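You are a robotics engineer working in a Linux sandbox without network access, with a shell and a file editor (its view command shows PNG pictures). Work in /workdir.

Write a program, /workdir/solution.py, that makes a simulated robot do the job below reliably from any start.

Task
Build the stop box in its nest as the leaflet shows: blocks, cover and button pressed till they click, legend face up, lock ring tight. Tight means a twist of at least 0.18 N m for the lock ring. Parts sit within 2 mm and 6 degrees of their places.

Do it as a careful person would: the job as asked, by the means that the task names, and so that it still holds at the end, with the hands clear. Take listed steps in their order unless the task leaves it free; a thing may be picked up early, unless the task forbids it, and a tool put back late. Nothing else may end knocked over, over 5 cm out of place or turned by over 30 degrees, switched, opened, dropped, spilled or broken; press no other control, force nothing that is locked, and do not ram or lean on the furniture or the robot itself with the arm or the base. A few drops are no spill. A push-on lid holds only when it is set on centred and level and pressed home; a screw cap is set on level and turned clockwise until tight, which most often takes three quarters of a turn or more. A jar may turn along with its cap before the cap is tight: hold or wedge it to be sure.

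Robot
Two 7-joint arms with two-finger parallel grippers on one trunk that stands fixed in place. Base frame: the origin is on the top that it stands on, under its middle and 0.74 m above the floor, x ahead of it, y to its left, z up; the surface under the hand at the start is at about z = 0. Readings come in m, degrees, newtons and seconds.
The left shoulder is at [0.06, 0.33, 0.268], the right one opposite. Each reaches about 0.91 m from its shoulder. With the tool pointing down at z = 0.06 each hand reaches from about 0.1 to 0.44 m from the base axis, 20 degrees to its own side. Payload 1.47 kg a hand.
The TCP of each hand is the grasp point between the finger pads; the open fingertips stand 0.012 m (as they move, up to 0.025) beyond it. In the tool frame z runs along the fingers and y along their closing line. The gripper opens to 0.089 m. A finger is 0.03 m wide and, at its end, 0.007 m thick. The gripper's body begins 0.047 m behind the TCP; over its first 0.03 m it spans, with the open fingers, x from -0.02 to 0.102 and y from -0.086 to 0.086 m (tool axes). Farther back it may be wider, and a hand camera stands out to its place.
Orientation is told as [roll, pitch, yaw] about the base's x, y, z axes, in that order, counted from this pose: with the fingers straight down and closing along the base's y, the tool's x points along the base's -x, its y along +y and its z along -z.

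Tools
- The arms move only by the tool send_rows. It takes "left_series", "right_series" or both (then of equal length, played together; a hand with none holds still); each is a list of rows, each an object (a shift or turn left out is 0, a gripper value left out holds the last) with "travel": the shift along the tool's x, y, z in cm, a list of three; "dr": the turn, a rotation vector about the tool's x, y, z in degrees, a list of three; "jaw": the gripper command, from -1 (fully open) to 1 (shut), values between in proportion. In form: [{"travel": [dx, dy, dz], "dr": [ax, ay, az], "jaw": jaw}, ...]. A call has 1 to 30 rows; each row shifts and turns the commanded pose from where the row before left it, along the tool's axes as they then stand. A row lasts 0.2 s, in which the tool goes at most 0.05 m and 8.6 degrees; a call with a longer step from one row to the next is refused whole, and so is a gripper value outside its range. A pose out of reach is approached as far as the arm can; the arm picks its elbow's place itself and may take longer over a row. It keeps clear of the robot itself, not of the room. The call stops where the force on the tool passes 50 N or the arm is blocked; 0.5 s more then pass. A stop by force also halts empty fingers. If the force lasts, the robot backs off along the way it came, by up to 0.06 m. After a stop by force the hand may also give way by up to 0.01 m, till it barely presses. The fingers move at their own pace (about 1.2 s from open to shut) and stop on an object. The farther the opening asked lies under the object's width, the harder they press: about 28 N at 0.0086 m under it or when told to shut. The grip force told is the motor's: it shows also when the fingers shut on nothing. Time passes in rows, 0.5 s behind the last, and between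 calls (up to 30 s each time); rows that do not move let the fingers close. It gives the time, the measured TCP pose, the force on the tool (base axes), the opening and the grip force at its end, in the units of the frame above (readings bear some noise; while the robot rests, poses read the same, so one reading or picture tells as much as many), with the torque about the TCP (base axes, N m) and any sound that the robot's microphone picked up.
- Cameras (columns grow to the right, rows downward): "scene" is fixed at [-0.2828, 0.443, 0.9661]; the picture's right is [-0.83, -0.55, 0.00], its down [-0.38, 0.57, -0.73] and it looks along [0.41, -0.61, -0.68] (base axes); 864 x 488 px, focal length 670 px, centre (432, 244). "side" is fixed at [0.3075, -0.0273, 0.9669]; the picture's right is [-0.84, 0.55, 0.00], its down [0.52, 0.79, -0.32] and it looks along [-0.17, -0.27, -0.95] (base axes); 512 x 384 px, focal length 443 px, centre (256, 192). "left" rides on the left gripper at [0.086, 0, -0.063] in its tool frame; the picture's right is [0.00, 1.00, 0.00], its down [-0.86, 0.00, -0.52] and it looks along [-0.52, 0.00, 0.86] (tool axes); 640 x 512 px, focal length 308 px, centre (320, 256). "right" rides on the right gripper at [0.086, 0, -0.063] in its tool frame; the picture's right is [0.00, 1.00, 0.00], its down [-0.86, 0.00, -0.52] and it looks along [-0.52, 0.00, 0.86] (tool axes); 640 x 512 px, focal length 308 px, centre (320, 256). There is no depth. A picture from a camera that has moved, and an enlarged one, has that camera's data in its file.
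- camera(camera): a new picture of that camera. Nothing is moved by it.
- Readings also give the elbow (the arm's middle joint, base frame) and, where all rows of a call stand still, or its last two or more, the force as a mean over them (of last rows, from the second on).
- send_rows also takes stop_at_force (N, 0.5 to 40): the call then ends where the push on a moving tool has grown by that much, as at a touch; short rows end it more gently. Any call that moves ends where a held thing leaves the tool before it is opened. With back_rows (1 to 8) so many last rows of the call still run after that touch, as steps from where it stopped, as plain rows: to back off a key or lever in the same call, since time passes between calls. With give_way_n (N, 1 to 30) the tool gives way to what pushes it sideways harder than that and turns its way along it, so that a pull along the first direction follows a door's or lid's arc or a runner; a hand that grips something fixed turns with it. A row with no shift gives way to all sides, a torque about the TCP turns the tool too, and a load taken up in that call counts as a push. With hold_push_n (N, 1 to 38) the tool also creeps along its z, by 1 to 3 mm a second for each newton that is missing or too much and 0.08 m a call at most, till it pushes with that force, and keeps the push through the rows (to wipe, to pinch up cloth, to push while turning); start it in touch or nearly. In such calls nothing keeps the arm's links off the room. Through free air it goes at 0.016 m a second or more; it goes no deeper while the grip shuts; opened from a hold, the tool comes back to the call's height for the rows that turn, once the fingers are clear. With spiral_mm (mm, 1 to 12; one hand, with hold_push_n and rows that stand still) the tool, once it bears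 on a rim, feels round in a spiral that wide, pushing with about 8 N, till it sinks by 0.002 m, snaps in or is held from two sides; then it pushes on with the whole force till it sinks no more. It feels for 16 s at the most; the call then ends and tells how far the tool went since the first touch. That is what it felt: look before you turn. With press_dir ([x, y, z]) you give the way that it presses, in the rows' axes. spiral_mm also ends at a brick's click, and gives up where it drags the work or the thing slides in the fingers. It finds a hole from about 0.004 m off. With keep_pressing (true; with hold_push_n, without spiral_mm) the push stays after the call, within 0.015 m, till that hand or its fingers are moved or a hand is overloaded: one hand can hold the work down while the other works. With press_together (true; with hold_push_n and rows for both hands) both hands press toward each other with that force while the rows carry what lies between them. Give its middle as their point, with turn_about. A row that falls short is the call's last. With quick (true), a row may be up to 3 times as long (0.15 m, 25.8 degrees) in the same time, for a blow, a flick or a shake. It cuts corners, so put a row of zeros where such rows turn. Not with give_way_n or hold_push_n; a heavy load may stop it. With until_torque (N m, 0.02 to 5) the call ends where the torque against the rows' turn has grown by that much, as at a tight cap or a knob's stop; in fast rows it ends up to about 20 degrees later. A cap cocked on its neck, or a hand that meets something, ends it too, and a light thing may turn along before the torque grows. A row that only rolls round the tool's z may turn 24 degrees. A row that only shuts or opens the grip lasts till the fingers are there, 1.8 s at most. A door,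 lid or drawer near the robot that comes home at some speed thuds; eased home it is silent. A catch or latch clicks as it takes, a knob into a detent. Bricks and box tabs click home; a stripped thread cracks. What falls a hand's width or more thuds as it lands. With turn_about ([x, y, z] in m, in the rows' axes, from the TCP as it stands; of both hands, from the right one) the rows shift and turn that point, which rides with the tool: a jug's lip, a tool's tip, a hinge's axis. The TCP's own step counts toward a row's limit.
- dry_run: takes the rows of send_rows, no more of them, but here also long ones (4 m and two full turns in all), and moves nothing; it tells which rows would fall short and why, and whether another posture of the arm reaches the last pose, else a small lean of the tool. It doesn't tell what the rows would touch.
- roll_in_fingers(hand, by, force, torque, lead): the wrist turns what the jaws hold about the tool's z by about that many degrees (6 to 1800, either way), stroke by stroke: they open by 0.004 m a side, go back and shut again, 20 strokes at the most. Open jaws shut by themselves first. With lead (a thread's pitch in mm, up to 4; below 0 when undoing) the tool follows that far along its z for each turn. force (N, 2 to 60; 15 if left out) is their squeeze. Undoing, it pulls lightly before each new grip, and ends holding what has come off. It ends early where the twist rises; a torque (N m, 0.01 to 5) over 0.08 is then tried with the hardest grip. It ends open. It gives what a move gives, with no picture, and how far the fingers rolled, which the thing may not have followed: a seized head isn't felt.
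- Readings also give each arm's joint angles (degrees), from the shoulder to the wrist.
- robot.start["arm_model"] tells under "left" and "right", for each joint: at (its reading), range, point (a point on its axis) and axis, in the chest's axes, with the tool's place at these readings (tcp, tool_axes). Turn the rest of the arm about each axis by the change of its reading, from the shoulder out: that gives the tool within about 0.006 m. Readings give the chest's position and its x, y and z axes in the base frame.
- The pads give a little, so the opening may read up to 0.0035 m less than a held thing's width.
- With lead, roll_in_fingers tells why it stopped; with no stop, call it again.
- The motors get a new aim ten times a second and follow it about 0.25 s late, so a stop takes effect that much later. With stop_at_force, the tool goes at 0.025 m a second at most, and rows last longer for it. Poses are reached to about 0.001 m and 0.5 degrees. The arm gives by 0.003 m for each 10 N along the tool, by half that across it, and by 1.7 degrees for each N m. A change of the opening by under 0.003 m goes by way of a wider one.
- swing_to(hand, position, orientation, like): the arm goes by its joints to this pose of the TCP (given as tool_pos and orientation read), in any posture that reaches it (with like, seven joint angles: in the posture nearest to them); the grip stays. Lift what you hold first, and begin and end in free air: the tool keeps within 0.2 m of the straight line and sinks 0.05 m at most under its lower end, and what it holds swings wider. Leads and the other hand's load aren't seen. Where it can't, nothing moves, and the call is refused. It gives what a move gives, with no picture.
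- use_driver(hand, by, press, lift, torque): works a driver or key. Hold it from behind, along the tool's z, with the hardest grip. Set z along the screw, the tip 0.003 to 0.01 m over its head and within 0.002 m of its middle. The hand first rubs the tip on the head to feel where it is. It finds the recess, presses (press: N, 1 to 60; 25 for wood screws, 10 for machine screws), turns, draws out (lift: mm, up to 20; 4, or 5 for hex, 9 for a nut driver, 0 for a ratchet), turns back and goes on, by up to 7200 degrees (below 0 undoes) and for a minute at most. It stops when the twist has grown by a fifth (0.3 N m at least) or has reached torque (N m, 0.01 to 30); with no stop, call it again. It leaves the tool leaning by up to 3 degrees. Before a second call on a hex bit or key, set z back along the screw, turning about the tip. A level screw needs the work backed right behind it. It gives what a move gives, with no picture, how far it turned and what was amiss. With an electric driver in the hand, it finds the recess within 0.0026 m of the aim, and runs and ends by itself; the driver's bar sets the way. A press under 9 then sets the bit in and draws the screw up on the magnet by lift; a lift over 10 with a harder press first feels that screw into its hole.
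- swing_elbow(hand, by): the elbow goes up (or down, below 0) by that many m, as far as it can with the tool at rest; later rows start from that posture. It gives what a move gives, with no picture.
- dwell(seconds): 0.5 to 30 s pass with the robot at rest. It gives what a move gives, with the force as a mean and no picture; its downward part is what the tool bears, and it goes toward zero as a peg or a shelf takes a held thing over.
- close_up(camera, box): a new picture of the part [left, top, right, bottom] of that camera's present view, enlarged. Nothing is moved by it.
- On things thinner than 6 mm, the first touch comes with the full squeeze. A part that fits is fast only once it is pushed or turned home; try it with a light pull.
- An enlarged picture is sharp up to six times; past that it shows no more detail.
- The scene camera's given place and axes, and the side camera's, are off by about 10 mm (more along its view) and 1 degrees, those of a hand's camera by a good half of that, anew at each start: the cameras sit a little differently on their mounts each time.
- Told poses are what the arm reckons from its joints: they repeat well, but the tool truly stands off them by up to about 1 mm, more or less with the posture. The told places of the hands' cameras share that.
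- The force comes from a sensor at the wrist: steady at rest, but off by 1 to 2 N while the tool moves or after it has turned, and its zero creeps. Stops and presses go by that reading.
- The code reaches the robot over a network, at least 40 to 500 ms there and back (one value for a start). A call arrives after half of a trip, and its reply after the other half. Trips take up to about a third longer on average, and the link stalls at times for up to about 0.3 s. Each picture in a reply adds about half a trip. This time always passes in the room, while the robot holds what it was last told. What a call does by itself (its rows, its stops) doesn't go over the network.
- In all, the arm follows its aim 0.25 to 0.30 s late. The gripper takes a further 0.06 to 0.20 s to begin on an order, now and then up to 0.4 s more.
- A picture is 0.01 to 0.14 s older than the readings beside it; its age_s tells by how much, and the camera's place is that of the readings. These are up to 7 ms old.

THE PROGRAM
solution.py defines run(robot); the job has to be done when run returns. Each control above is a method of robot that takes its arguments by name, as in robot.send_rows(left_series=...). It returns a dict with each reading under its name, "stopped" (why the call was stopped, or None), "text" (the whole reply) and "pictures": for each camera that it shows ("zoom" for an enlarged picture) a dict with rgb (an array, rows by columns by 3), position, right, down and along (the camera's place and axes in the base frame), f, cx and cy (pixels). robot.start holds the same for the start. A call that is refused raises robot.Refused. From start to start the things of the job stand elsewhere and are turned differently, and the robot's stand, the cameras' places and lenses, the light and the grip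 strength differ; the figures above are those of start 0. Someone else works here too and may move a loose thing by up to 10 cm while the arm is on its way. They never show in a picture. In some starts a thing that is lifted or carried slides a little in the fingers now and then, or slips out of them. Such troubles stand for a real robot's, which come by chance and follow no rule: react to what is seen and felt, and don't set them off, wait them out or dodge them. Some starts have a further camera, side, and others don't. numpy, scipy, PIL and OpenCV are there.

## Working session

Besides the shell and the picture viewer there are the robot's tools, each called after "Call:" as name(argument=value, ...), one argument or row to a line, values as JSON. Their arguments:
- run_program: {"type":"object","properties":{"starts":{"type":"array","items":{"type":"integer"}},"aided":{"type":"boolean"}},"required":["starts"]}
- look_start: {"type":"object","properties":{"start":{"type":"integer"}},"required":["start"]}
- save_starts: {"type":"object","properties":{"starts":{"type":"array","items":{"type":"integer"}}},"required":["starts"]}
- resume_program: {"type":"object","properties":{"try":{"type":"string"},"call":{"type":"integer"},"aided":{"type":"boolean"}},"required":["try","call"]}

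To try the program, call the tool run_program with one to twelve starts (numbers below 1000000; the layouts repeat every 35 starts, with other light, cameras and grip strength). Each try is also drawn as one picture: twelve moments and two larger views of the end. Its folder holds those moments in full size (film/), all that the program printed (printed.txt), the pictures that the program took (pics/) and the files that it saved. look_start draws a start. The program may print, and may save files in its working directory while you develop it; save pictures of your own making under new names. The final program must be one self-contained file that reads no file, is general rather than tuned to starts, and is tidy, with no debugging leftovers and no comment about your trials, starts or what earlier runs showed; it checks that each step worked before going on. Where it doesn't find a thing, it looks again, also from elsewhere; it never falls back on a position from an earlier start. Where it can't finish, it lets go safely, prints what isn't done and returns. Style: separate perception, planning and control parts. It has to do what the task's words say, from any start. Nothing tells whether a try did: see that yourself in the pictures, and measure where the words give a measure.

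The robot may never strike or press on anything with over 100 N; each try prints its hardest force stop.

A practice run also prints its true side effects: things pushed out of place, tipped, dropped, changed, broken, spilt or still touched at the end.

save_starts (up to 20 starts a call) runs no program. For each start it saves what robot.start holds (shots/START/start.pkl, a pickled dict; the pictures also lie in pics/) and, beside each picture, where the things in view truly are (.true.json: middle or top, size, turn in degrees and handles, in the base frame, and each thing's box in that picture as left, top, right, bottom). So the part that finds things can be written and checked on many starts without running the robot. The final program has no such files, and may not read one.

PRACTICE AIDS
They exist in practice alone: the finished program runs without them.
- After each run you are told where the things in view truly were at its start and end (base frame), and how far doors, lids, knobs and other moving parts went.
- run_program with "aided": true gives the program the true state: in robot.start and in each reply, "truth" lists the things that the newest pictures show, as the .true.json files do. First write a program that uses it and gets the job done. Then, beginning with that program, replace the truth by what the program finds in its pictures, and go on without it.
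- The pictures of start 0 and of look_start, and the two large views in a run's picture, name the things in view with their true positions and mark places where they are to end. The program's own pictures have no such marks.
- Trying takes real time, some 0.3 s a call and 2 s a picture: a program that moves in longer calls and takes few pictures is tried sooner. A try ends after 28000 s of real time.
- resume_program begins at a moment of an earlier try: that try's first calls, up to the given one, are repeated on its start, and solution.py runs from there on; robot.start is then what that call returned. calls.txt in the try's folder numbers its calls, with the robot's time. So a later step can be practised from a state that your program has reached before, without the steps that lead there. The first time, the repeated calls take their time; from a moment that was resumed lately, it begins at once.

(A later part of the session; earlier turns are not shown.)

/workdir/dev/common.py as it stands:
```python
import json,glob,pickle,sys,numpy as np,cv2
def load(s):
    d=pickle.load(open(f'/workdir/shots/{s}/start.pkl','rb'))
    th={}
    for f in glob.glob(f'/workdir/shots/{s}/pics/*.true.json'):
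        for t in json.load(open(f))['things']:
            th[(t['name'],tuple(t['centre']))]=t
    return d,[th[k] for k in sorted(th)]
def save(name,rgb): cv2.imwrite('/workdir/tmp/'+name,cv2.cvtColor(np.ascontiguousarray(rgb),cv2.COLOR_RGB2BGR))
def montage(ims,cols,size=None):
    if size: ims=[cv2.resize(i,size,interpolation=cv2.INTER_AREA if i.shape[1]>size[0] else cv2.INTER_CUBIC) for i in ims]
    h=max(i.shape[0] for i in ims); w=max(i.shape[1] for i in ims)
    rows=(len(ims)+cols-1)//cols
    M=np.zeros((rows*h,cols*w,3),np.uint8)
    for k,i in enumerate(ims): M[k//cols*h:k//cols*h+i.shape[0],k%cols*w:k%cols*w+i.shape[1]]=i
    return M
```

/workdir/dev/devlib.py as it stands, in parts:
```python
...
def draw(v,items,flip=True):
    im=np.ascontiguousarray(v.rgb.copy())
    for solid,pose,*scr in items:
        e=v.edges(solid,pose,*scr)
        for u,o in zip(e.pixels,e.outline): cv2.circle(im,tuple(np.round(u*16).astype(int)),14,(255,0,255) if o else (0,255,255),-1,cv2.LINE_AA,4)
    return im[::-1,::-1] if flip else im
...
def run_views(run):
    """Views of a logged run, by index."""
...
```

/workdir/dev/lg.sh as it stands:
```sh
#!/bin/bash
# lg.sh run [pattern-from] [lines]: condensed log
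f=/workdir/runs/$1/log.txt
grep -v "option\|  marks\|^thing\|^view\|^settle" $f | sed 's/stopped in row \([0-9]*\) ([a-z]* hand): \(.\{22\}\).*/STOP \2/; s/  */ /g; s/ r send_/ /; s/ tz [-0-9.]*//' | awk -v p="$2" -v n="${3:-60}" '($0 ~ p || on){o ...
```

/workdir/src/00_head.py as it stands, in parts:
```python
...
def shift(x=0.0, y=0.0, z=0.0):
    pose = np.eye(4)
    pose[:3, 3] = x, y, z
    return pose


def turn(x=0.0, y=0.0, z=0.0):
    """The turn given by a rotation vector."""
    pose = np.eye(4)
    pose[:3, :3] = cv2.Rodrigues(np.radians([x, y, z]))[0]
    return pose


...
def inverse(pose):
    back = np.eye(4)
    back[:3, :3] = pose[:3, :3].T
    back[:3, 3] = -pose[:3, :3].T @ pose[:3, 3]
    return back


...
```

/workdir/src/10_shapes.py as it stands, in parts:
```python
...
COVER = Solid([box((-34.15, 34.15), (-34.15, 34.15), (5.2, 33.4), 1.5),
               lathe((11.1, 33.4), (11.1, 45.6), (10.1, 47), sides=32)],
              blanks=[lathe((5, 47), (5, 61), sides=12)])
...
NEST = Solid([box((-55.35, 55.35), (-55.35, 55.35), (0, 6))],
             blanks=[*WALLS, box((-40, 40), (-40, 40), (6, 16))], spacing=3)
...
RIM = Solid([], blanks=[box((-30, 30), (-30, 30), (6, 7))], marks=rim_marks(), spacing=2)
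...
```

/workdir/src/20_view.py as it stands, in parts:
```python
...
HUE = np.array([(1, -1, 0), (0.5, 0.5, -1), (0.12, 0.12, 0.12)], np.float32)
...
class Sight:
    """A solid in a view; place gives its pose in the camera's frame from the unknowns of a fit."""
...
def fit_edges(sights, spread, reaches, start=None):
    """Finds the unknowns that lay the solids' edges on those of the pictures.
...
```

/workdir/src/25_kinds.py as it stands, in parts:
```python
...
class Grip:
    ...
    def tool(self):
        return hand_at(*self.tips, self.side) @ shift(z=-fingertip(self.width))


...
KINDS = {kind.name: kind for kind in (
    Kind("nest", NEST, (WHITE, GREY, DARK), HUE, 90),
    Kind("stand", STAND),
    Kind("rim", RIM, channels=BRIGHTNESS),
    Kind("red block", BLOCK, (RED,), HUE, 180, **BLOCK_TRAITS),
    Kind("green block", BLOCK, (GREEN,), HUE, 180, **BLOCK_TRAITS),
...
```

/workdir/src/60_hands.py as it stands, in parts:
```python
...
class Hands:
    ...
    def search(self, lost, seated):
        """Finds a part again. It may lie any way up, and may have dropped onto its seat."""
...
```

View /workdir/tmp/o.png

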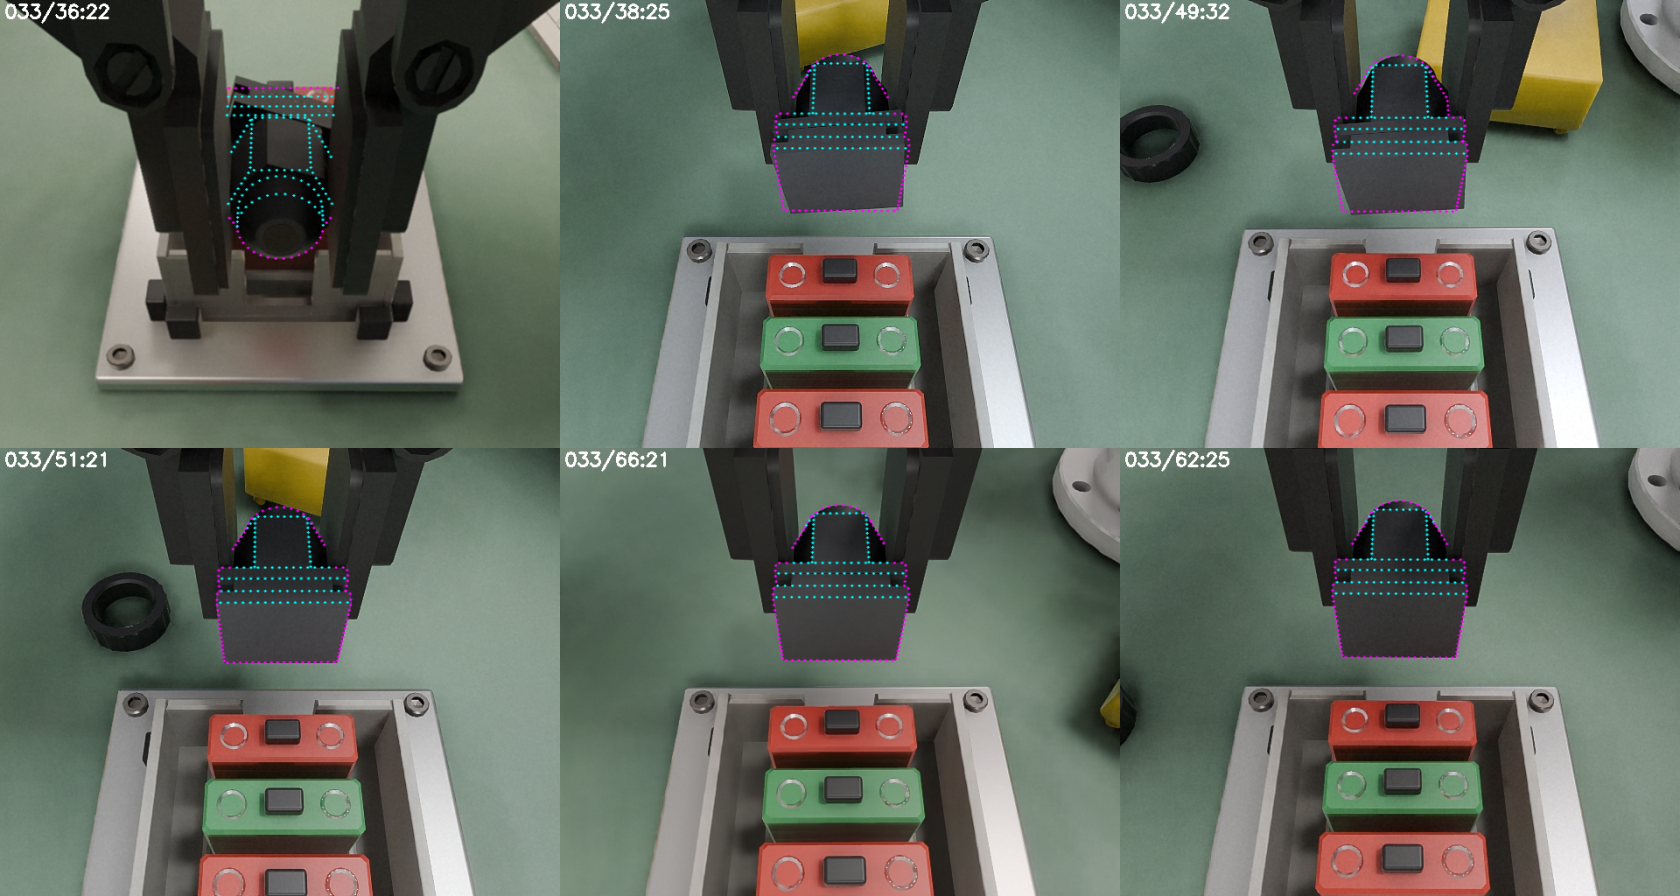

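```bash
cd /workdir; grep -n "calibrate" runs/033_start51/log.txt | cut -c1-260; dev/lg.sh 033_start51 "^STEP legend" 420 | grep -v dwell | grep -B1 -A1 "^fit\|^insert\|MISHAP\|GRASP\|PUT" | grep -v "^--" | cut -c1-125 | awk 'NR<22 || (NR>92 && NR<112)'; sed -n '/^STEP legend/,$p' runs/033_start51/log.txt | grep "^view\|^fit\|^STEP\|MISHAP" | cut -c1-100 | tr '\n' ';' | sed 's/  */ /g'
```

```text
20:calibrate 0.924342105263158 [ 283.01 -114.68    0.    -89.8 ] (array([ 3.2 ,  1.2 , -0.44,  0.65,  0.03, -0.  ,  4.88, -0.92,  0.2 , -0.4 ,  0.07, -0.07]), [np.float32(34.61212), np.float32(131.13113), np.float32(372.80695), np.float32(1041.068)])
28:calibrate 0.782124622965081 [ 283.12 -114.24    0.    -90.11] (array([ 3.97, -2.25, -0.8 ,  0.06, -0.18,  0.26, -0.44,  0.11, -0.31, -0.65, -0.56, -0.07]), [np.float32(288.1068), np.float32(406.52313), np.float32(756.08606), np.float32(1958.3467)])
STEP legend
GRASP legend right [308.34 190.04 16. -90.11] lean 0 tool [308.34 190.04 34.65 59.89] tilt 0 58 73 True cost -3
 357.2  2 [ 283.2 -115.3 149.8 44.4] F [-0.1 0.2 -0.5] gap 62.4 0.0 J [-26 -1 155 0]
 361.8  3 [309.2 190.4 89.6 60.1] F [-0.4 0.1 -0.1] gap 73.3 0.1 J [ 29 3 101 6]
fit legend [ 0.08 -0.02 0. -0. 0. -0. ] 1.0
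 363.3  1 [307.3 192.1 89.8 60.1] F [-0.4 -0.1 -0.3] gap 73.3 0.0 J [ 30 3 101 6]
 374.5  3 [ 283.8 -114.3 114.6 59.7] F [ 0.3 -0.4 -0.4] gap 58.1 23.2 J [-21 0 158 -16]
fit legend [ 0.05 -0.26 -0.59 0.45 -0.73 0. ] 0.94
fit cover [ 0.07 -0.76 0. 0. -0. 0.3 ] 0.77
 375.6  1 [ 283.4 -115.4 114.7 59.7] F [ 0.3 -0.2 0. ] gap 58.1 23.8 J [-21 0 159 -16]
 378.8  19 [ 284.2 -115.6 94.5 59.7] F [-0.3 -0.1 0.1] gap 58.1 23.1 J [-18 0 160 -16] STOP the force on the tool 
insert [0 0] short by 14.2
 380.8  1 [ 284.1 -115.6 97.9 59.7] F [-0.1 0.2 -0.7] gap 58.1 22.9 J [-19 0 160 -16]
 383.0  10 [ 283.9 -116.4 94.6 60.2] F [ 0.5 -0.3 0.4] gap 58.1 24.0 J [-18 0 160 -16] STOP the force on the tool 
insert [-0.75 0. ] short by 14.3
 385.0  1 [ 283.6 -116.5 96.8 60.2] F [ 0.3 0. -0.2] gap 58.1 23.3 J [-19 0 160 -16]
 387.3  10 [ 283. -114.9 94.5 59.7] F [-0.1 0.2 0.4] gap 58.1 23.7 J [-18 1 160 -15] STOP the force on the tool 
insert [0.75 0. ] short by 14.2
 389.3  1 [ 283.1 -115.2 97.6 59.7] F [ 0. 0.2 -0.2] gap 58.1 23.7 J [-19 1 160 -15]
 391.5  10 [ 285. -116.6 94.6 60.2] F [0.1 0.1 0.7] gap 58.1 23.3 J [-18 0 160 -17] STOP the force on the tool 
insert [-0.37 0.65] short by 14.3
 490.1  1 [ 282. -115.7 97.5 60. ] F [-0.3 -0.2 -0.1] gap 58.1 23.8 J [-18 2 159 -16]
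 492.3  10 [ 286.1 -115.4 94.4 59.5] F [-0.4 0. 0.7] gap 58.1 23.3 J [-17 2 159 -15] STOP the force on the tool 
insert [1. 1.73] short by 14.0
 494.3  1 [ 285.9 -115.6 97.8 59.5] F [-0.2 0. -0.4] gap 58.1 23.7 J [-18 2 159 -15]
 496.8  10 [ 283.2 -113.7 93.4 60. ] F [ 0.3 -0.1 0.4] gap 58.1 23.6 J [-17 3 159 -15] STOP the force on the tool 
insert [ 1. -1.73] short by 13.0
 498.8  1 [ 282.8 -114.6 96. 60. ] F [ 0.3 -0.1 0. ] gap 58.1 23.6 J [-18 3 159 -15]
 499.9  2 [ 283. -114.7 114.3 60. ] F [ 0.1 0.1 -0.2] gap 58.1 23.9 J [-21 2 158 -16]
MISHAP the legend did not go in
 501.1  2 [ 282.4 -114.9 150.5 60. ] F [ 0.3 0. -0.4] gap 58.1 23.8 J [-26 2 155 -17]
 510.9  1 [288.9 33.1 22. 60. ] F [-0.3 0.1 -0.3] gap 73.6 0.1 J [ 15 2 137 -1]
PUT ASIDE [288.13 32.17 3.75 -90. ] lean 0 True
 512.4  4 [289. 32.9 77.3 60. ] F [ 0.3 0.1 -0.1] gap 73.6 0.0 J [ 7 2 136 -2]
GRASP legend right [288.13 32.17 0. -90. ] lean 0 tool [288.13 32.17 20.65 45. ] tilt 0 58 73 True cost -16
 514.1  3 [289.1 32.3 150.5 60. ] F [0. 0.3 0. ] gap 73.6 0.2 J [ -2 3 132 -2]
 516.6  3 [288.2 31.9 74.9 44.8] F [-0.2 0. -0.3] gap 73.6 0.1 J [ 7 4 137 14]
fit legend [ 0.52 -0.14 0. -0. 0. 0. ] 1.0
 518.5  1 [288.3 31.8 75.3 44.8] F [-0.4 0.1 -0.2] gap 64.7 0.0 J [ 7 4 137 14]
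 531.2  3 [ 283.7 -115.7 117.7 44.9] F [0. 0.1 0.2] gap 57.8 25.3 J [-22 1 158 -1]
STEP legend;view 29;fit legend [ 0.08 -0.02 0. -0. 0. -0. ] 1.0;view 30;fit legend [ 0.05 -0.26 -0.59 0.45 -0.73 0. ] 0.94;fit cover [ 0.07 -0.76 0. 0. -0. 0.3 ] 0.77;view 31;fit legend [-0.18 0. 0.07 0.11 0.89 0. ] 0.96;fit cover [ 0.04 -0.11 0. 0. -0. 0.15] 0.73;view 32;fit legend [-0.05 0.02 -0.03 0.03 0.12 -0. ] 0.95;fit cover [ 0.12 -0.16 0. 0. -0. -0.2 ] 0.76;MISHAP the legend did not go in;view 33;fit legend [ 0.52 -0.14 0. -0. 0. 0. ] 1.0;view 34;fit legend [ 0.1 -0.23 -0.25 0.04 -0.74 0. ] 0.99;fit cover [0.25 0.03 0. 0. 0. 0.09] 0.64;view 35;fit legend [-0.04 -0.01 0.05 -0.01 0.11 -0. ] 0.99;fit cover [ 0.22 0.07 0. 0. 0. -0.06] 0.62;view 36;fit legend [-0.05 -0.02 0.05 -0.02 0.18 -0. ] 0.99;fit cover [-0.43 0.02 0. 0. 0. -0. ] 0.63;view 37;fit legend [-1.73 0.96 -1.61 0. 0. 0. ] 0.93;STEP ring;view 38;fit ring [ 0.37 -0.24 0. 0. 0. 0. ] 0.97;view 39;fit ring [ 0.09 -0.2 -0.31 0. -0.15 -0. ] 0.94;fit cover [-0.05 0.1 0. 0. 0. 0.11] 0.58;view 40;fit ring [ 0.12 0.04 0.48 0.29 -0.12 0. ] 0.9;fit cover [ 0.39 0.02 0. 0. 0. -0.11] 0.59;view 41;fit ring [ 0.38 2.59 0.49 -0. 0. 0. ] 0.94;MISHAP the ring is not seen on its seat;view 42;view 43;view 44;view 45;fit ring [ 1.54 0.87 0.63 -0. 0. 0. ] 0.98;STEP button;view 46;fit button [-0.09 0.31 -0. 0. -0. 0. ] 0.86;view 47;fit button [-0.39 -0.42 -0. 0. -0. -0. ] 0.99;view 48;fit button [-0.14 -0.25 -1.25 -0.16 0.12 -0. ] 0.98;fit cover [-0.36 0.42 0. 0. 0. -0.31] 0.64;view 49;fit button [-0.1 -0.02 0.07 -0.14 0.08 -0. ] 0.98;fit cover [-0.27 -0.18 0. 0. 0. 0.49] 0.65;view 50;fit button [-0.62 1.87 0.83 -0. 0. -0. ] 0.99;view 51;fit button [-0.35 1.88 0.26 -0. 0. 0. ] 0.99;
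```

```bash
cd /workdir; for r in runs/033_* runs/032_*; do echo -n "${r:5} "; grep "^calibrate" $r/log.txt | sed 's/\[np.*//; s/calibrate //; s/(array//; s/\(0\.[0-9][0-9]\)[0-9]* /\1 /; s/  */ /g' | tr '\n' '|' ; echo; done | cut -c1-250; grep -n "^view\|calibrate" runs/033_start51/log.txt | head -14 | cut -c1-30 | tr '\n' ' '; ls dev
```

```text
033_start36 0.84 [ 332.69 -364.61 0. -89.99] ([ 1.58, -1.03, -6.92, 0.53, 0.38, -0.07, 6.5 , -6.06, 0.01, -0.3 , 0.08, -0.01]), |0.77 [ 332.55 -364. 0. -90. ] ([ 1.28, -3.14, -7.02, 0.24, 0.43, -0.05, -0.6 , -0.14, -0.01, -0.31, -0.19, 0.02]), |
033_start38 0.86 [ 282.63 -115.39 0. -90.02] ([ 1.08, -2.18, -0.62, 0.32, 0.03, -0.14, 5.73, 1.43, -0.02, -0.22, 0.12, -0.05]), |0.83 [ 282.63 -115.04 0. -89.98] ([ 1.24, -3.54, -0.42, 0.15, -0.01, -0.1 , -0.34, -0. , 0.03, 0.53, -0.21, -0.1 ]), |
033_start40 0.90 [ 232.29 -365.1 0. -89.77] ([-1.41, 6.27, -3.82, 0.28, -0.35, 0.08, -3.72, 3.04, 0.23, -0.04, -0.35, -0.26]), |0.75 [ 232.39 -365.25 0. -89.95] ([-2.37, 5.43, -3.01, 0.17, -0.17, 0.16, 0.15, 0.1 , -0.18, 0.23, -0.15, -0.13]), |
033_start46 0.94 [ 334.38 -364.94 0. -89.98] ([-2.93, -2.95, -5.41, 0.38, 0.19, 0.24, 7.05, -1.21, 0.02, -0.34, -0.27, -0.03]), |0.76 [ 334.36 -364.68 0. -89.9 ] ([-2.37, -3.5 , -4.75, 0.3 , 0.08, 0.11, -0.26, -0.02, 0.08, 0.5 , -0.4 , -0.06]), |
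033_start49 0.82 [ 233.2 -164.97 0. -89.82] ([ 2.32, 3. , -2.04, 0.43, -0.27, -0.14, 0.48, 0.25, 0.18, -0.28, -0.34, -0.07]), |0.81 [ 233.17 -165. 0. -89.88] ([ 2.04, 1.75, -1.84, 0.21, -0.22, -0.08, 0.04, -0.03, -0.06, 0.38, -0.25, -0.06]), |
033_start50 0.91 [ 283.94 -113.64 0. -89.86] ([-5.97, -2.24, 1.42, 0.2 , 0.33, -0.21, 2.7 , 4.64, 0.14, -0.35, -0.5 , -0.11]), |0.87 [ 284.03 -113.57 0. -89.91] ([-5.82, -3.16, 1.57, 0.03, 0.28, -0.15, -0.07, 0.09, -0.05, 0.67, -0.42, -0.09]), |
033_start51 0.92 [ 283.01 -114.68 0. -89.8 ] ([ 3.2 , 1.2 , -0.44, 0.65, 0.03, -0. , 4.88, -0.92, 0.2 , -0.4 , 0.07, -0.07]), |0.78 [ 283.12 -114.24 0. -90.11] ([ 3.97, -2.25, -0.8 , 0.06, -0.18, 0.26, -0.44, 0.11, -0.31, -0.65, -0.56, -0.07]), |
033_start54 0.83 [ 333.29 -365.3 0. -89.89] ([ 3.98, 0.81, -5.5 , -0.14, 0.47, -0.25, -1.81, -7.24, 0.11, -0.43, 0.09, -0.06]), |0.84 [ 333.3 -364.83 0. -89.98] ([ 3.91, -0.39, -5.79, -0.29, 0.48, -0.25, -0.47, 0. , -0.09, -0.18, -0.46, 0. ]), |
033_start58 0.90 [ 333.17 -365.15 0. -89.93] ([-7.52, 1.81, -4.26, 0.49, 0.16, 0.21, 4.68, -4.05, 0.07, 0.08, 0.2 , -0.14]), |0.90 [ 333.13 -364.52 0. -90.08] ([-7.58, 0.74, -4.34, 0.39, 0.15, 0.26, -0.63, -0.04, -0.15, 0.71, -0.13, -0.05]), |
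033_start62 0.85 [ 233.32 -165.33 0. -89.9 ] ([-0.61, -5.49, -3.12, 0.72, 0.44, -0.2 , 12.29, 4.79, 0.1 , -0.21, 0.05, -0.09]), |0.86 [ 233.29 -164.99 0. -89.84] ([ 0.08, -6.1 , -2.76, 0.7 , 0.31, -0.31, -0.34, -0.03, 0.06, -0.15, -0.22, -0.04]), |
033_start66 0.88 [ 233.62 -164.84 0. -89.92] ([ 1.89, -2. , 4.86, 0.51, 0.47, -0.17, 8.43, -0.47, 0.08, -0.57, -0.03, -0.02]), |0.79 [ 233.63 -164.7 0. -89.97] ([ 1.65, -3.82, 5.54, 0.21, 0.5 , -0.07, -0.15, 0. , -0.05, -0.06, -0.32, -0. ]), |
033_start68 0.88 [ 333.13 -365.43 0. -90.01] ([ -2.5 , -1.49, -12.37, -0.21, -0.16, -0.15, 2.1 , 3.32, -0.01, -0.28, 0. , -0.13]), |0.77 [ 332.99 -365.44 0. -89.92] ([ -2.46, -1.73, -12.39, -0.25, -0.18, -0.18, 0.01, -0.14, 0.09, -0.17, -0.28, -0.11]
032_start2 0.82 [ 332.16 -365.22 0. -90.03] ([ 3.84, 4.98, -10.31, 0.57, 0.11, -0.37, 1.76, -4.82, -0.03, -0.2 , 0.06, -0.07]), |0.76 [ 332.2 -365.27 0. -90.01] ([ 3.55, 4.52, -10. , 0.5 , 0.17, -0.39, 0.05, 0.03, 0.02, -0.05, -0.07, -0.08]), |
032_start21 0.97 [ 333.38 -365.14 0. -89.76] ([ 1.48, 7.03, -1.65, 0.9 , 0.03, -0.13, 0.42, -1.78, 0.24, -0.35, -0.07, -0.26]), |0.79 [ 333.35 -365.11 0. -89.84] ([ 1.26, 5.3 , -0.65, 0.67, 0.06, -0.2 , -0.03, -0.03, -0.08, -0.41, -0.14, -0.06]), |
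032_start3 0.88 [ 283.02 -115.86 0. -90.03] ([-0.94, -1.28, -9.29, 0.05, 0.4 , -0.39, 4. , -0.83, -0.03, -0.18, 0.14, -0.08]), |0.77 [ 283.12 -115.43 0. -89.94] ([-0.35, -1.88, -9.04, 0. , 0.29, -0.47, -0.43, 0.09, 0.1 , 0.54, -0.21, -0.13]), |
032_start4 0.91 [ 333.49 -365.05 0. -89.96] ([-1.55, 1.34, 2.09, -0.31, -0.55, 0.13, -5.01, 5.57, 0.04, -0.44, -0.01, -0.01]), |0.89 [ 333.42 -364.96 0. -89.91] ([-1.53, 0.04, 1.85, -0.56, -0.54, 0.03, -0.08, -0.08, 0.05, -0.29, -0.35, 0.07]), |
032_start7 0.86 [ 331.82 -365.39 0. -90.09] ([ 5. , 3.28, 6.02, 0.21, 0.3 , 0.22, -3.4 , -8.36, -0.09, -0.21, 0.06, -0.06]), |0.75 [ 331.91 -365.36 0. -90.03] ([ 4.78, 2.51, 6.41, 0.11, 0.35, 0.17, -0.03, 0.09, 0.06, -0.36, -0.05, -0.05]), |
032_start9 0.76 [ 332.92 -363.66 0. -89.93] ([ 4.36, -2.08, 2.28, 0.32, -0.27, -0.83, 3.89, -0.11, 0.07, -0.42, -0.13, -0.02]), |0.77 [ 332.81 -363.8 0. -89.95] ([ 4.04, -3.03, 2.03, 0.15, -0.21, -0.84, 0.14, -0.1 , -0.01, 0.58, -0.26, -0.03]), |
5:view 0 7:view 1 9:view 2 11:view 3 13:view 4 15:view 5 17:view 6 19:view 7 20:calibrate 0.924342105263158 23:view 8 27:view 9 28:calibrate 0.782124622965081 44:view 10 56:view 11 P0.pkl
P1.pkl
build.sh
bundle.pkl
c1.py
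c2.py
c3.py
c4.py
c5.py
c6.py
c7.py
c8.py
c9.py
common.py
d2.py
devlib.py
dims.py
drops.py
e1.py
e10.py
e11.py
e12.py
e2.py
e3.py
e4.py
e5.py
e6.py
e7.py
e8.py
e9.py
exp_common.py
f1.py
f2.py
f3.py
fingers.pkl
fit0.py
g1.py
g2.py
g3.py
g4.py
h1.py
h2.py
ins.py
k1.py
k2.py
kin.py
l1.py
lay.py
lg.sh
lib0.py
log.py
m1.py
m2.py
m3.py
m4.py
m5.py
m6.py
mnt.py
mnt2.py
mv.py
p1.py
p2.py
p3.py
q.py
r1.py
r2.py
show.py
sub.py
summ.py
sv.py
t_drop.py
t_fault.py
t_flip.py
v1.py
```

```bash
cd /workdir/dev; dev=1; ./lg.sh 033_start51 "^STEP red" 400 | grep "^fit rim\|^fit cover\|^STEP" | head -20 | tr '\n' ';'; echo; cat > /tmp/d.py <<'E'
from devlib import *
V,get=run_views('033_start51'); ims=[]
nest=shift(283.12,-114.24)@turn(z=-90.11)
for i in (21,30,48):
    v=get(i); it=[(KINDS[n].solid,T) for n,T in v.info.get('items',[])]
    im=draw(v,[(RIM,nest,it) if i==21 else (COVER,nest@shift(z=29),it)]).copy(); cv2.putText(im,str(i),(5,20),0,.7,(255,255,255),2); ims.append(im)
for i in (7,8,9):
    v=get(i); im=draw(v,[(RIM,nest),(NEST,nest)]).copy(); cv2.putText(im,str(i),(5,20),0,.7,(255,255,255),2); ims.append(im)
save('o.png',montage(ims,3,(600,480)))
E
PYTHONPATH=.:$PYTHONPATH python3 /tmp/d.py
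```

```text
STEP red block;fit rim [-0.36 -1.11 0. -0. 0. -0.06] 0.8;STEP green block;fit rim [-0.13 -0.89 0. 0. -0. 0.02] 0.88;STEP red block;fit rim [ 0.27 -0.06 0. -0. -0. 0.11] 0.94;STEP gland;fit rim [-0.07 0.71 0. -0. -0. -0.38] 1.0;fit rim [ 0.24 0.05 0. -0. -0. -0.26] 1.0;fit rim [ 0.06 0.03 0. -0. -0. 0.26] 0.96;STEP cover;fit cover [ 0.14 -0.11 0. 0. 0. -1.37] 1.0;fit cover [-0.19 0.34 0. -0. 0. -0.27] 1.0;fit cover [-0.02 -0.22 -0.66 -0.11 -0.09 0.13] 1.0;fit rim [ 0.3 0.04 -0. -0. 0. 0.07] 0.33;fit cover [ 0.37 0.47 1.36 -0. 0. 0.1 ] 1.0;STEP legend;fit cover [ 0.07 -0.76 0. 0. -0. 0.3 ] 0.77;fit cover [ 0.04 -0.11 0. 0. -0. 0.15] 0.73;fit cover [ 0.12 -0.16 0. 0. -0. -0.2 ] 0.76;
```

View /workdir/tmp/o.png

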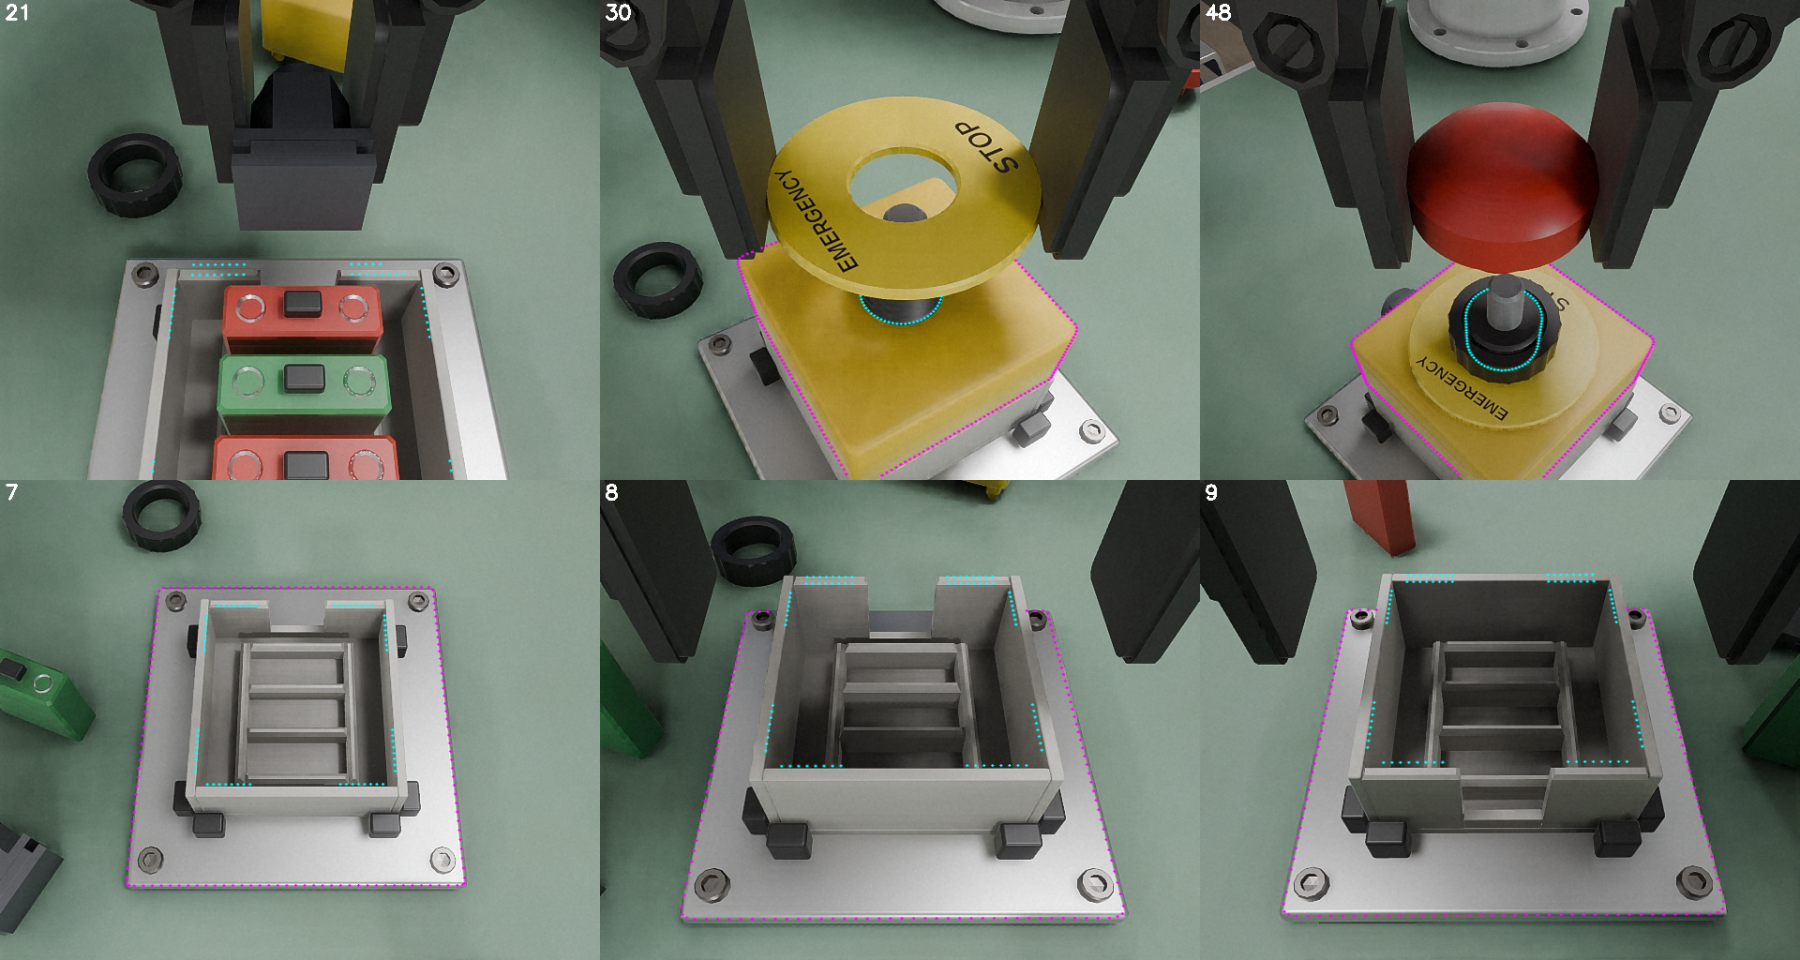

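```bash
cd /workdir/dev; sed -n '/^STEP red/,/^STEP cover/p' ../runs/033_start51/log.txt | grep "^view\|^fit rim" | cut -c1-60 | tr '\n' ';'; echo; cat > /tmp/d.py <<'E'
from devlib import *
V,get=run_views('033_start51'); ims=[]
nest=shift(283.12,-114.24)@turn(z=-90.11)
for i,d in ((11,(0,0)),(11,(-.36,-1.11)),(14,(-.49,-2.0)),(17,(-.22,-2.06)),(21,(-.29,-1.35)),(21,(0,1.0))):
    v=get(i); it=[(KINDS[n].solid,T) for n,T in v.info.get('items',[])]; b=shift(*d)@nest
    im=draw(v,[(RIM,b,it),(NEST,nest,it)]).copy(); cv2.putText(im,'%d %s'%(i,d),(5,20),0,.7,(255,255,255),2); ims.append(im)
save('o.png',montage(ims,3,(620,496)))
E
PYTHONPATH=.:$PYTHONPATH python3 /tmp/d.py
```

```text
view 10;view 11;fit rim [-0.36 -1.11  0.   -0.    0.   -0.06] 0.8;view 12;view 13;view 14;fit rim [-0.13 -0.89  0.    0.   -0.    0.02] 0.88;view 15;view 16;view 17;fit rim [ 0.27 -0.06  0.   -0.   -0.    0.11] 0.94;view 18;view 19;view 20;view 21;fit rim [-0.07  0.71  0.   -0.   -0.   -0.38] 1.0;view 22;fit rim [ 0.24  0.05  0.   -0.   -0.   -0.26] 1.0;view 23;fit rim [ 0.06  0.03  0.   -0.   -0.    0.26] 0.96;view 24;
```

View /workdir/tmp/o.png

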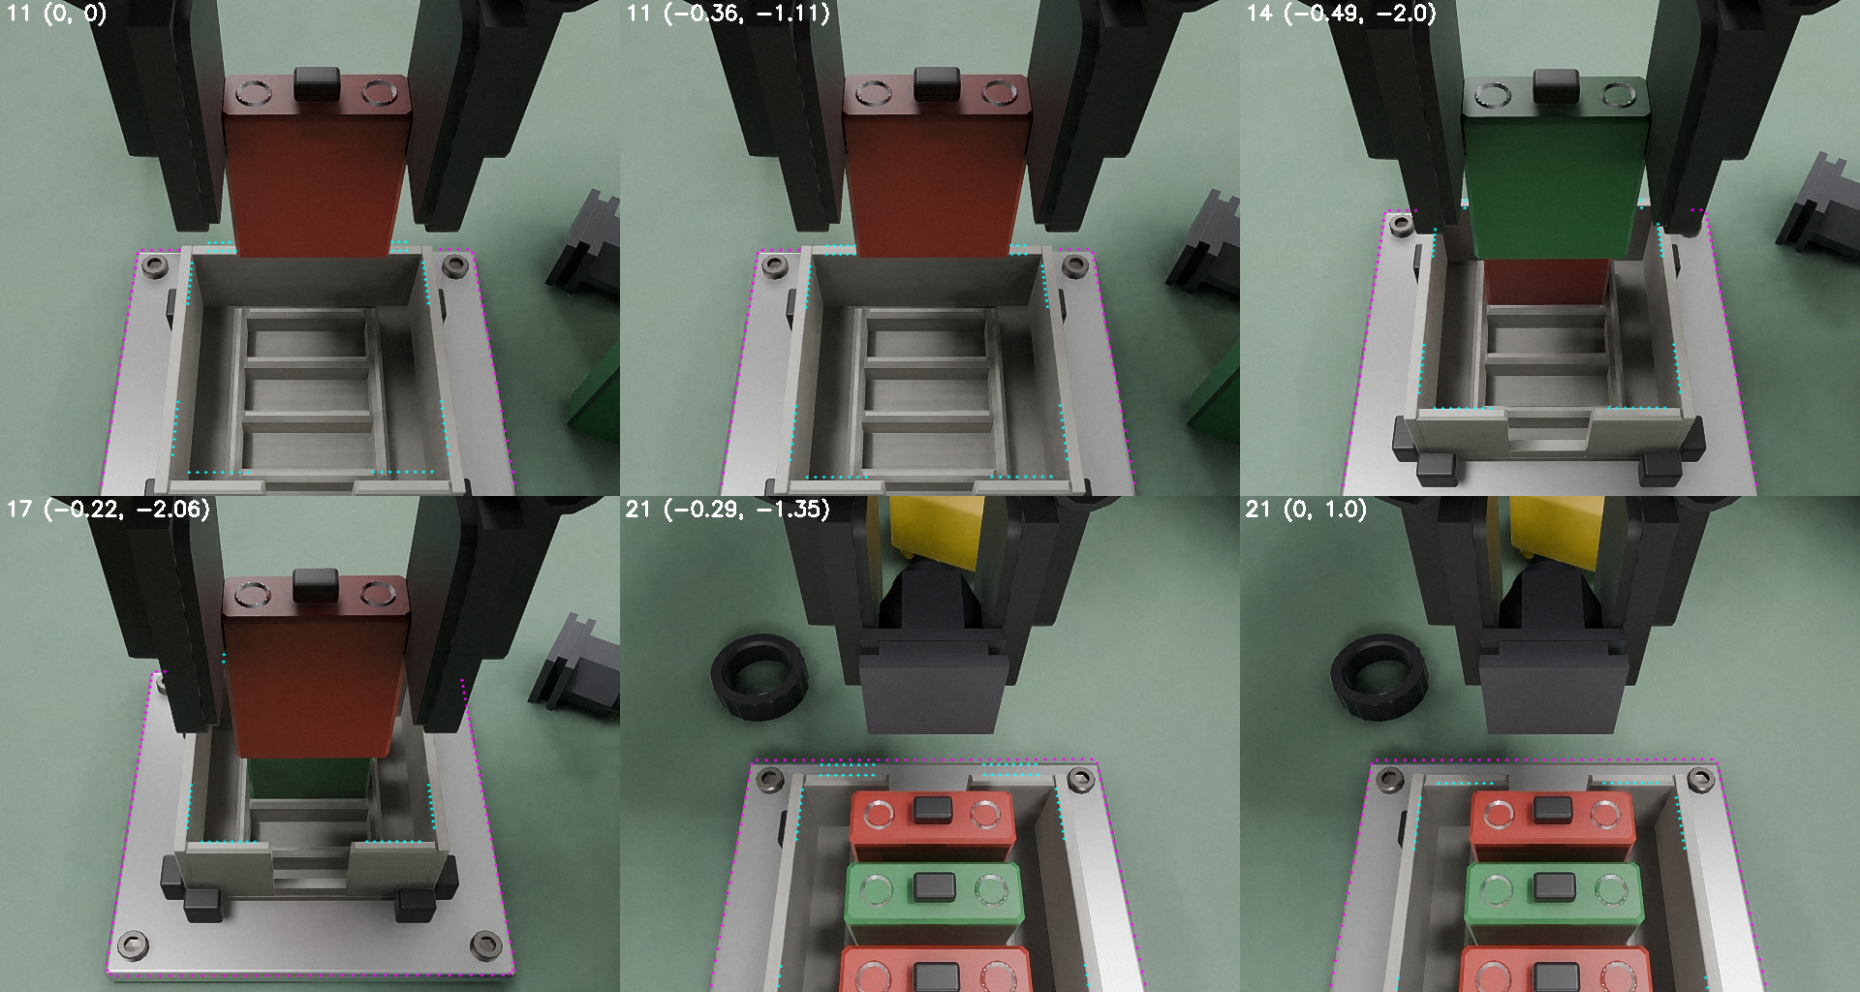

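```bash
cd /workdir/dev; sed -n '60,80p' devlib.py; cat > cal1.py <<'E'
from devlib import *
import re
from multiprocessing import Pool
def runinfo(run):
    L=open(f'/workdir/runs/{run}/log.txt').read().split('\n'); i=-1; step=None; cal=[]; aims=[]; nest=None
    for l in L:
        if l.startswith('view'): i=int(l.split()[1])
        if l.startswith('STEP'): step=l[5:]
        if l.startswith('calibrate'):
            cal.append(i); x=list(map(float,re.search(r'\[(.*?)\]',l).group(1).split())); nest=shift(*x[:3])@turn(z=x[3])
        if step and (l.startswith('fit rim') or l.startswith('fit cover') and step in('legend','ring','button')) and not any(a[0]==step for a in aims): aims.append((step,i))
    return cal,aims,nest
def plate_fit(v,nest,scr):
    s=Sight(v,NEST,lambda x:inverse(v.pose)@nest@shift(*x[:2])@turn(z=x[2]),HUE,scr)
    x,sh=fit_edges([s],(2,2,.4),(4,3,2,1.2,.7)); return x,sh[0]
def one(run):
    cal,aims,nest=runinfo(run); V,get=run_views(run); out=run+' '
    for step,i in aims:
        v=get(i); scr=[(KINDS[n].solid,T) for n,T in v.info.get('items',[])]
        if step in('legend','ring','button'): scr.append((COVER,nest@shift(z=29)))
        x,sh=plate_fit(v,nest,scr); d=v.tool[:3,:3].T@nest[:3,:3]@np.r_[x[:2],0]
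        out+='| %s %4.1f %4.1f %.1f '%(step[:3],d[0],d[1],sh)
    return out
if __name__=='__main__':
    for o in Pool(2).map(one,sorted(os.path.basename(p) for p in glob.glob('/workdir/runs/03[023]_*'))): print(o)
E
OMP_NUM_THREADS=1 python3 cal1.py
```

```text
        cam.table_tint,cam.contrast=next((x['tint'] for x in V[::-1] if x['side']==v['side']))
        w=View(dict(v,rgb=cv2.imread(files[i])[...,::-1].copy()),v['tool'],v['gap'],cam); w.info=v; return w
    return V,get
030_start0 | red  0.4 -0.1 1.0 | gre  0.2 -0.1 0.9 | gla  0.9  0.4 1.0 | cov -0.0 -0.1 1.0 | leg  0.5 -0.2 0.9 | rin  0.8 -0.4 0.8 | but  0.5 -0.2 0.8 
030_start11 | red  0.1  0.0 1.0 | gre  0.4 -0.1 1.0 | gla  0.3  0.1 1.0 | cov -0.0 -0.0 1.0 | leg  0.2 -0.1 0.9 | rin  0.1 -0.1 0.9 | but -0.0 -0.5 0.8 
030_start14 | red  1.1 -0.0 1.0 | gre  0.8  0.2 1.0 | gla  0.7  0.3 1.0 | cov -0.0  0.6 1.0 | leg -0.7  1.2 0.8 | rin -0.2  1.5 0.8 | but -0.4  1.7 0.8 
030_start23 | red  0.5 -0.0 1.0 | gre  0.7 -0.1 1.0 | gla  0.3  0.2 1.0 | cov -0.0  0.0 0.9 | leg  0.8  0.1 0.8 | rin  0.9  0.3 0.9 | but  0.6 -0.0 0.9 
030_start3 | red  0.5 -0.1 1.0 | gre  0.4  0.2 1.0 | gla  0.2 -0.3 1.0 | cov  0.0  0.2 0.9 
030_start30 | red -0.6 -0.7 0.6 | gre -0.9 -0.8 0.6 | gla -0.1  0.3 1.0 | cov  0.0  0.4 1.0 | leg -0.2 -0.5 0.9 | rin  0.0 -0.4 0.6 | but  0.1 -0.4 0.7 
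032_start2 | red -0.1 -0.1 1.0 | gre  0.2 -0.0 1.0 | gla -3.2  0.1 1.0 | leg  0.9 -0.3 1.0 | rin  0.6 -0.4 0.9 | but  0.7 -0.3 0.9 
032_start21 | red  0.3  0.2 1.0 | gre  0.4 -0.1 1.0 | gla  0.9  0.2 1.0 | cov  0.0 -0.3 1.0 
032_start3 | red -2.9  2.0 0.9 | gre  0.0  0.0 0.0 
032_start4 | gre  0.1 -0.1 0.7 | red -1.2  0.1 0.8 | gla  0.5  0.5 1.0 | cov -0.0 -0.2 0.7 | leg -0.1 -0.3 0.8 | rin  0.1 -0.1 0.8 | but  0.6 -0.2 0.8 
032_start7 | red  0.1  0.3 1.0 | gre -0.0  0.0 1.0 | gla  1.0  0.3 1.0 | cov -0.0 -0.3 1.0 | leg  0.7 -0.1 0.8 | rin  0.6 -0.5 0.9 | but  0.6 -0.2 0.9 
032_start9 | red  1.0  0.4 1.0 | gre  1.0  0.1 1.0 | gla -2.1 -0.3 0.8 | cov  0.0  0.5 0.8 | leg  0.9  0.1 0.8 | but  0.9  0.6 0.8 
033_start36 | red  1.4  0.1 1.0 | gre  1.5  0.0 1.0 | gla -2.1 -0.1 1.0 | cov  0.0  0.4 0.8 | leg  1.4  0.3 1.0 | rin  0.9  0.5 0.6 | but  1.2  0.5 0.6 
033_start38 | red  0.5  0.3 1.0 | gre  0.6 -0.0 1.0 | gla  0.7  0.2 1.0 | cov  0.0 -0.0 0.9 | leg  0.3  0.3 1.0 | rin  0.5  0.4 1.0 
033_start40 | red  0.1 -0.1 1.0 | gre  0.2 -0.2 1.0 | gla  0.2  0.2 1.0 | cov  0.0  0.5 1.0 | leg  0.2  0.1 0.9 | rin  0.5 -0.3 0.8 | but  0.7 -0.1 0.7 
033_start46 | red  0.7 -0.1 1.0 | gre  0.7 -0.0 1.0 | gla -0.1 -0.4 1.0 | cov  0.0  0.4 0.9 | leg  0.2  0.2 0.8 | rin  0.2  0.1 0.9 | but  0.1  0.0 0.9 
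033_start49 | red  0.3 -0.0 1.0 | gre  0.6  0.0 1.0 | gla  0.2 -0.3 1.0 
033_start50 | red  0.8 -0.2 1.0 | gre  0.7  0.0 1.0 | gla -1.7 -0.1 0.9 | cov  0.0  0.8 1.0 | leg -0.3  0.5 1.0 | rin  0.1  0.5 1.0 | but  0.1  0.5 1.0 
033_start51 | red  1.0 -0.1 1.0 | gre  0.9 -0.0 0.9 | gla  1.5  0.3 1.0 | cov -0.0 -0.0 0.9 | leg  0.1  0.9 0.8 | rin  0.7  0.9 0.8 | but  0.6  0.9 0.8 
033_start54 | red  0.6  0.4 1.0 | gre  0.5 -0.1 0.9 | gla  1.0  0.1 1.0 | cov  0.0 -0.5 0.9 | leg  1.0 -0.2 0.8 | rin  0.8 -0.4 0.9 | but  0.8 -0.2 0.6 
033_start58 | red  1.2  0.3 1.0 | gre  1.3  0.1 1.0 | gla  0.5  0.2 1.0 | cov -0.0  0.2 0.9 | leg  0.5  0.5 0.6 | rin  0.7  0.6 0.7 | but  0.7  0.5 0.6 
033_start62 | red  0.6 -0.2 1.0 | gre  1.2 -0.1 1.0 | gla  0.2 -0.2 1.0 | cov -0.0 -0.1 0.9 | leg -0.6  1.1 0.8 | rin -0.6  1.1 0.8 | but -0.4  0.9 0.8 
033_start66 | red  0.9  0.1 1.0 | gre  0.9  0.3 1.0 | gla  0.6 -0.1 1.0 | cov -0.0  0.5 1.0 | leg -0.4  1.2 0.8 | rin -0.6  1.0 0.8 | but -0.7  1.2 0.8 
033_start68 | red  0.2  0.2 1.0 | gre -0.3 -0.1 1.0 | gla -3.0 -0.1 1.0 | cov -0.0 -0.5 0.9 | leg  0.2 -0.6 0.9 | rin  0.4 -0.7 0.9 | but  0.4 -0.6 0.8 
```

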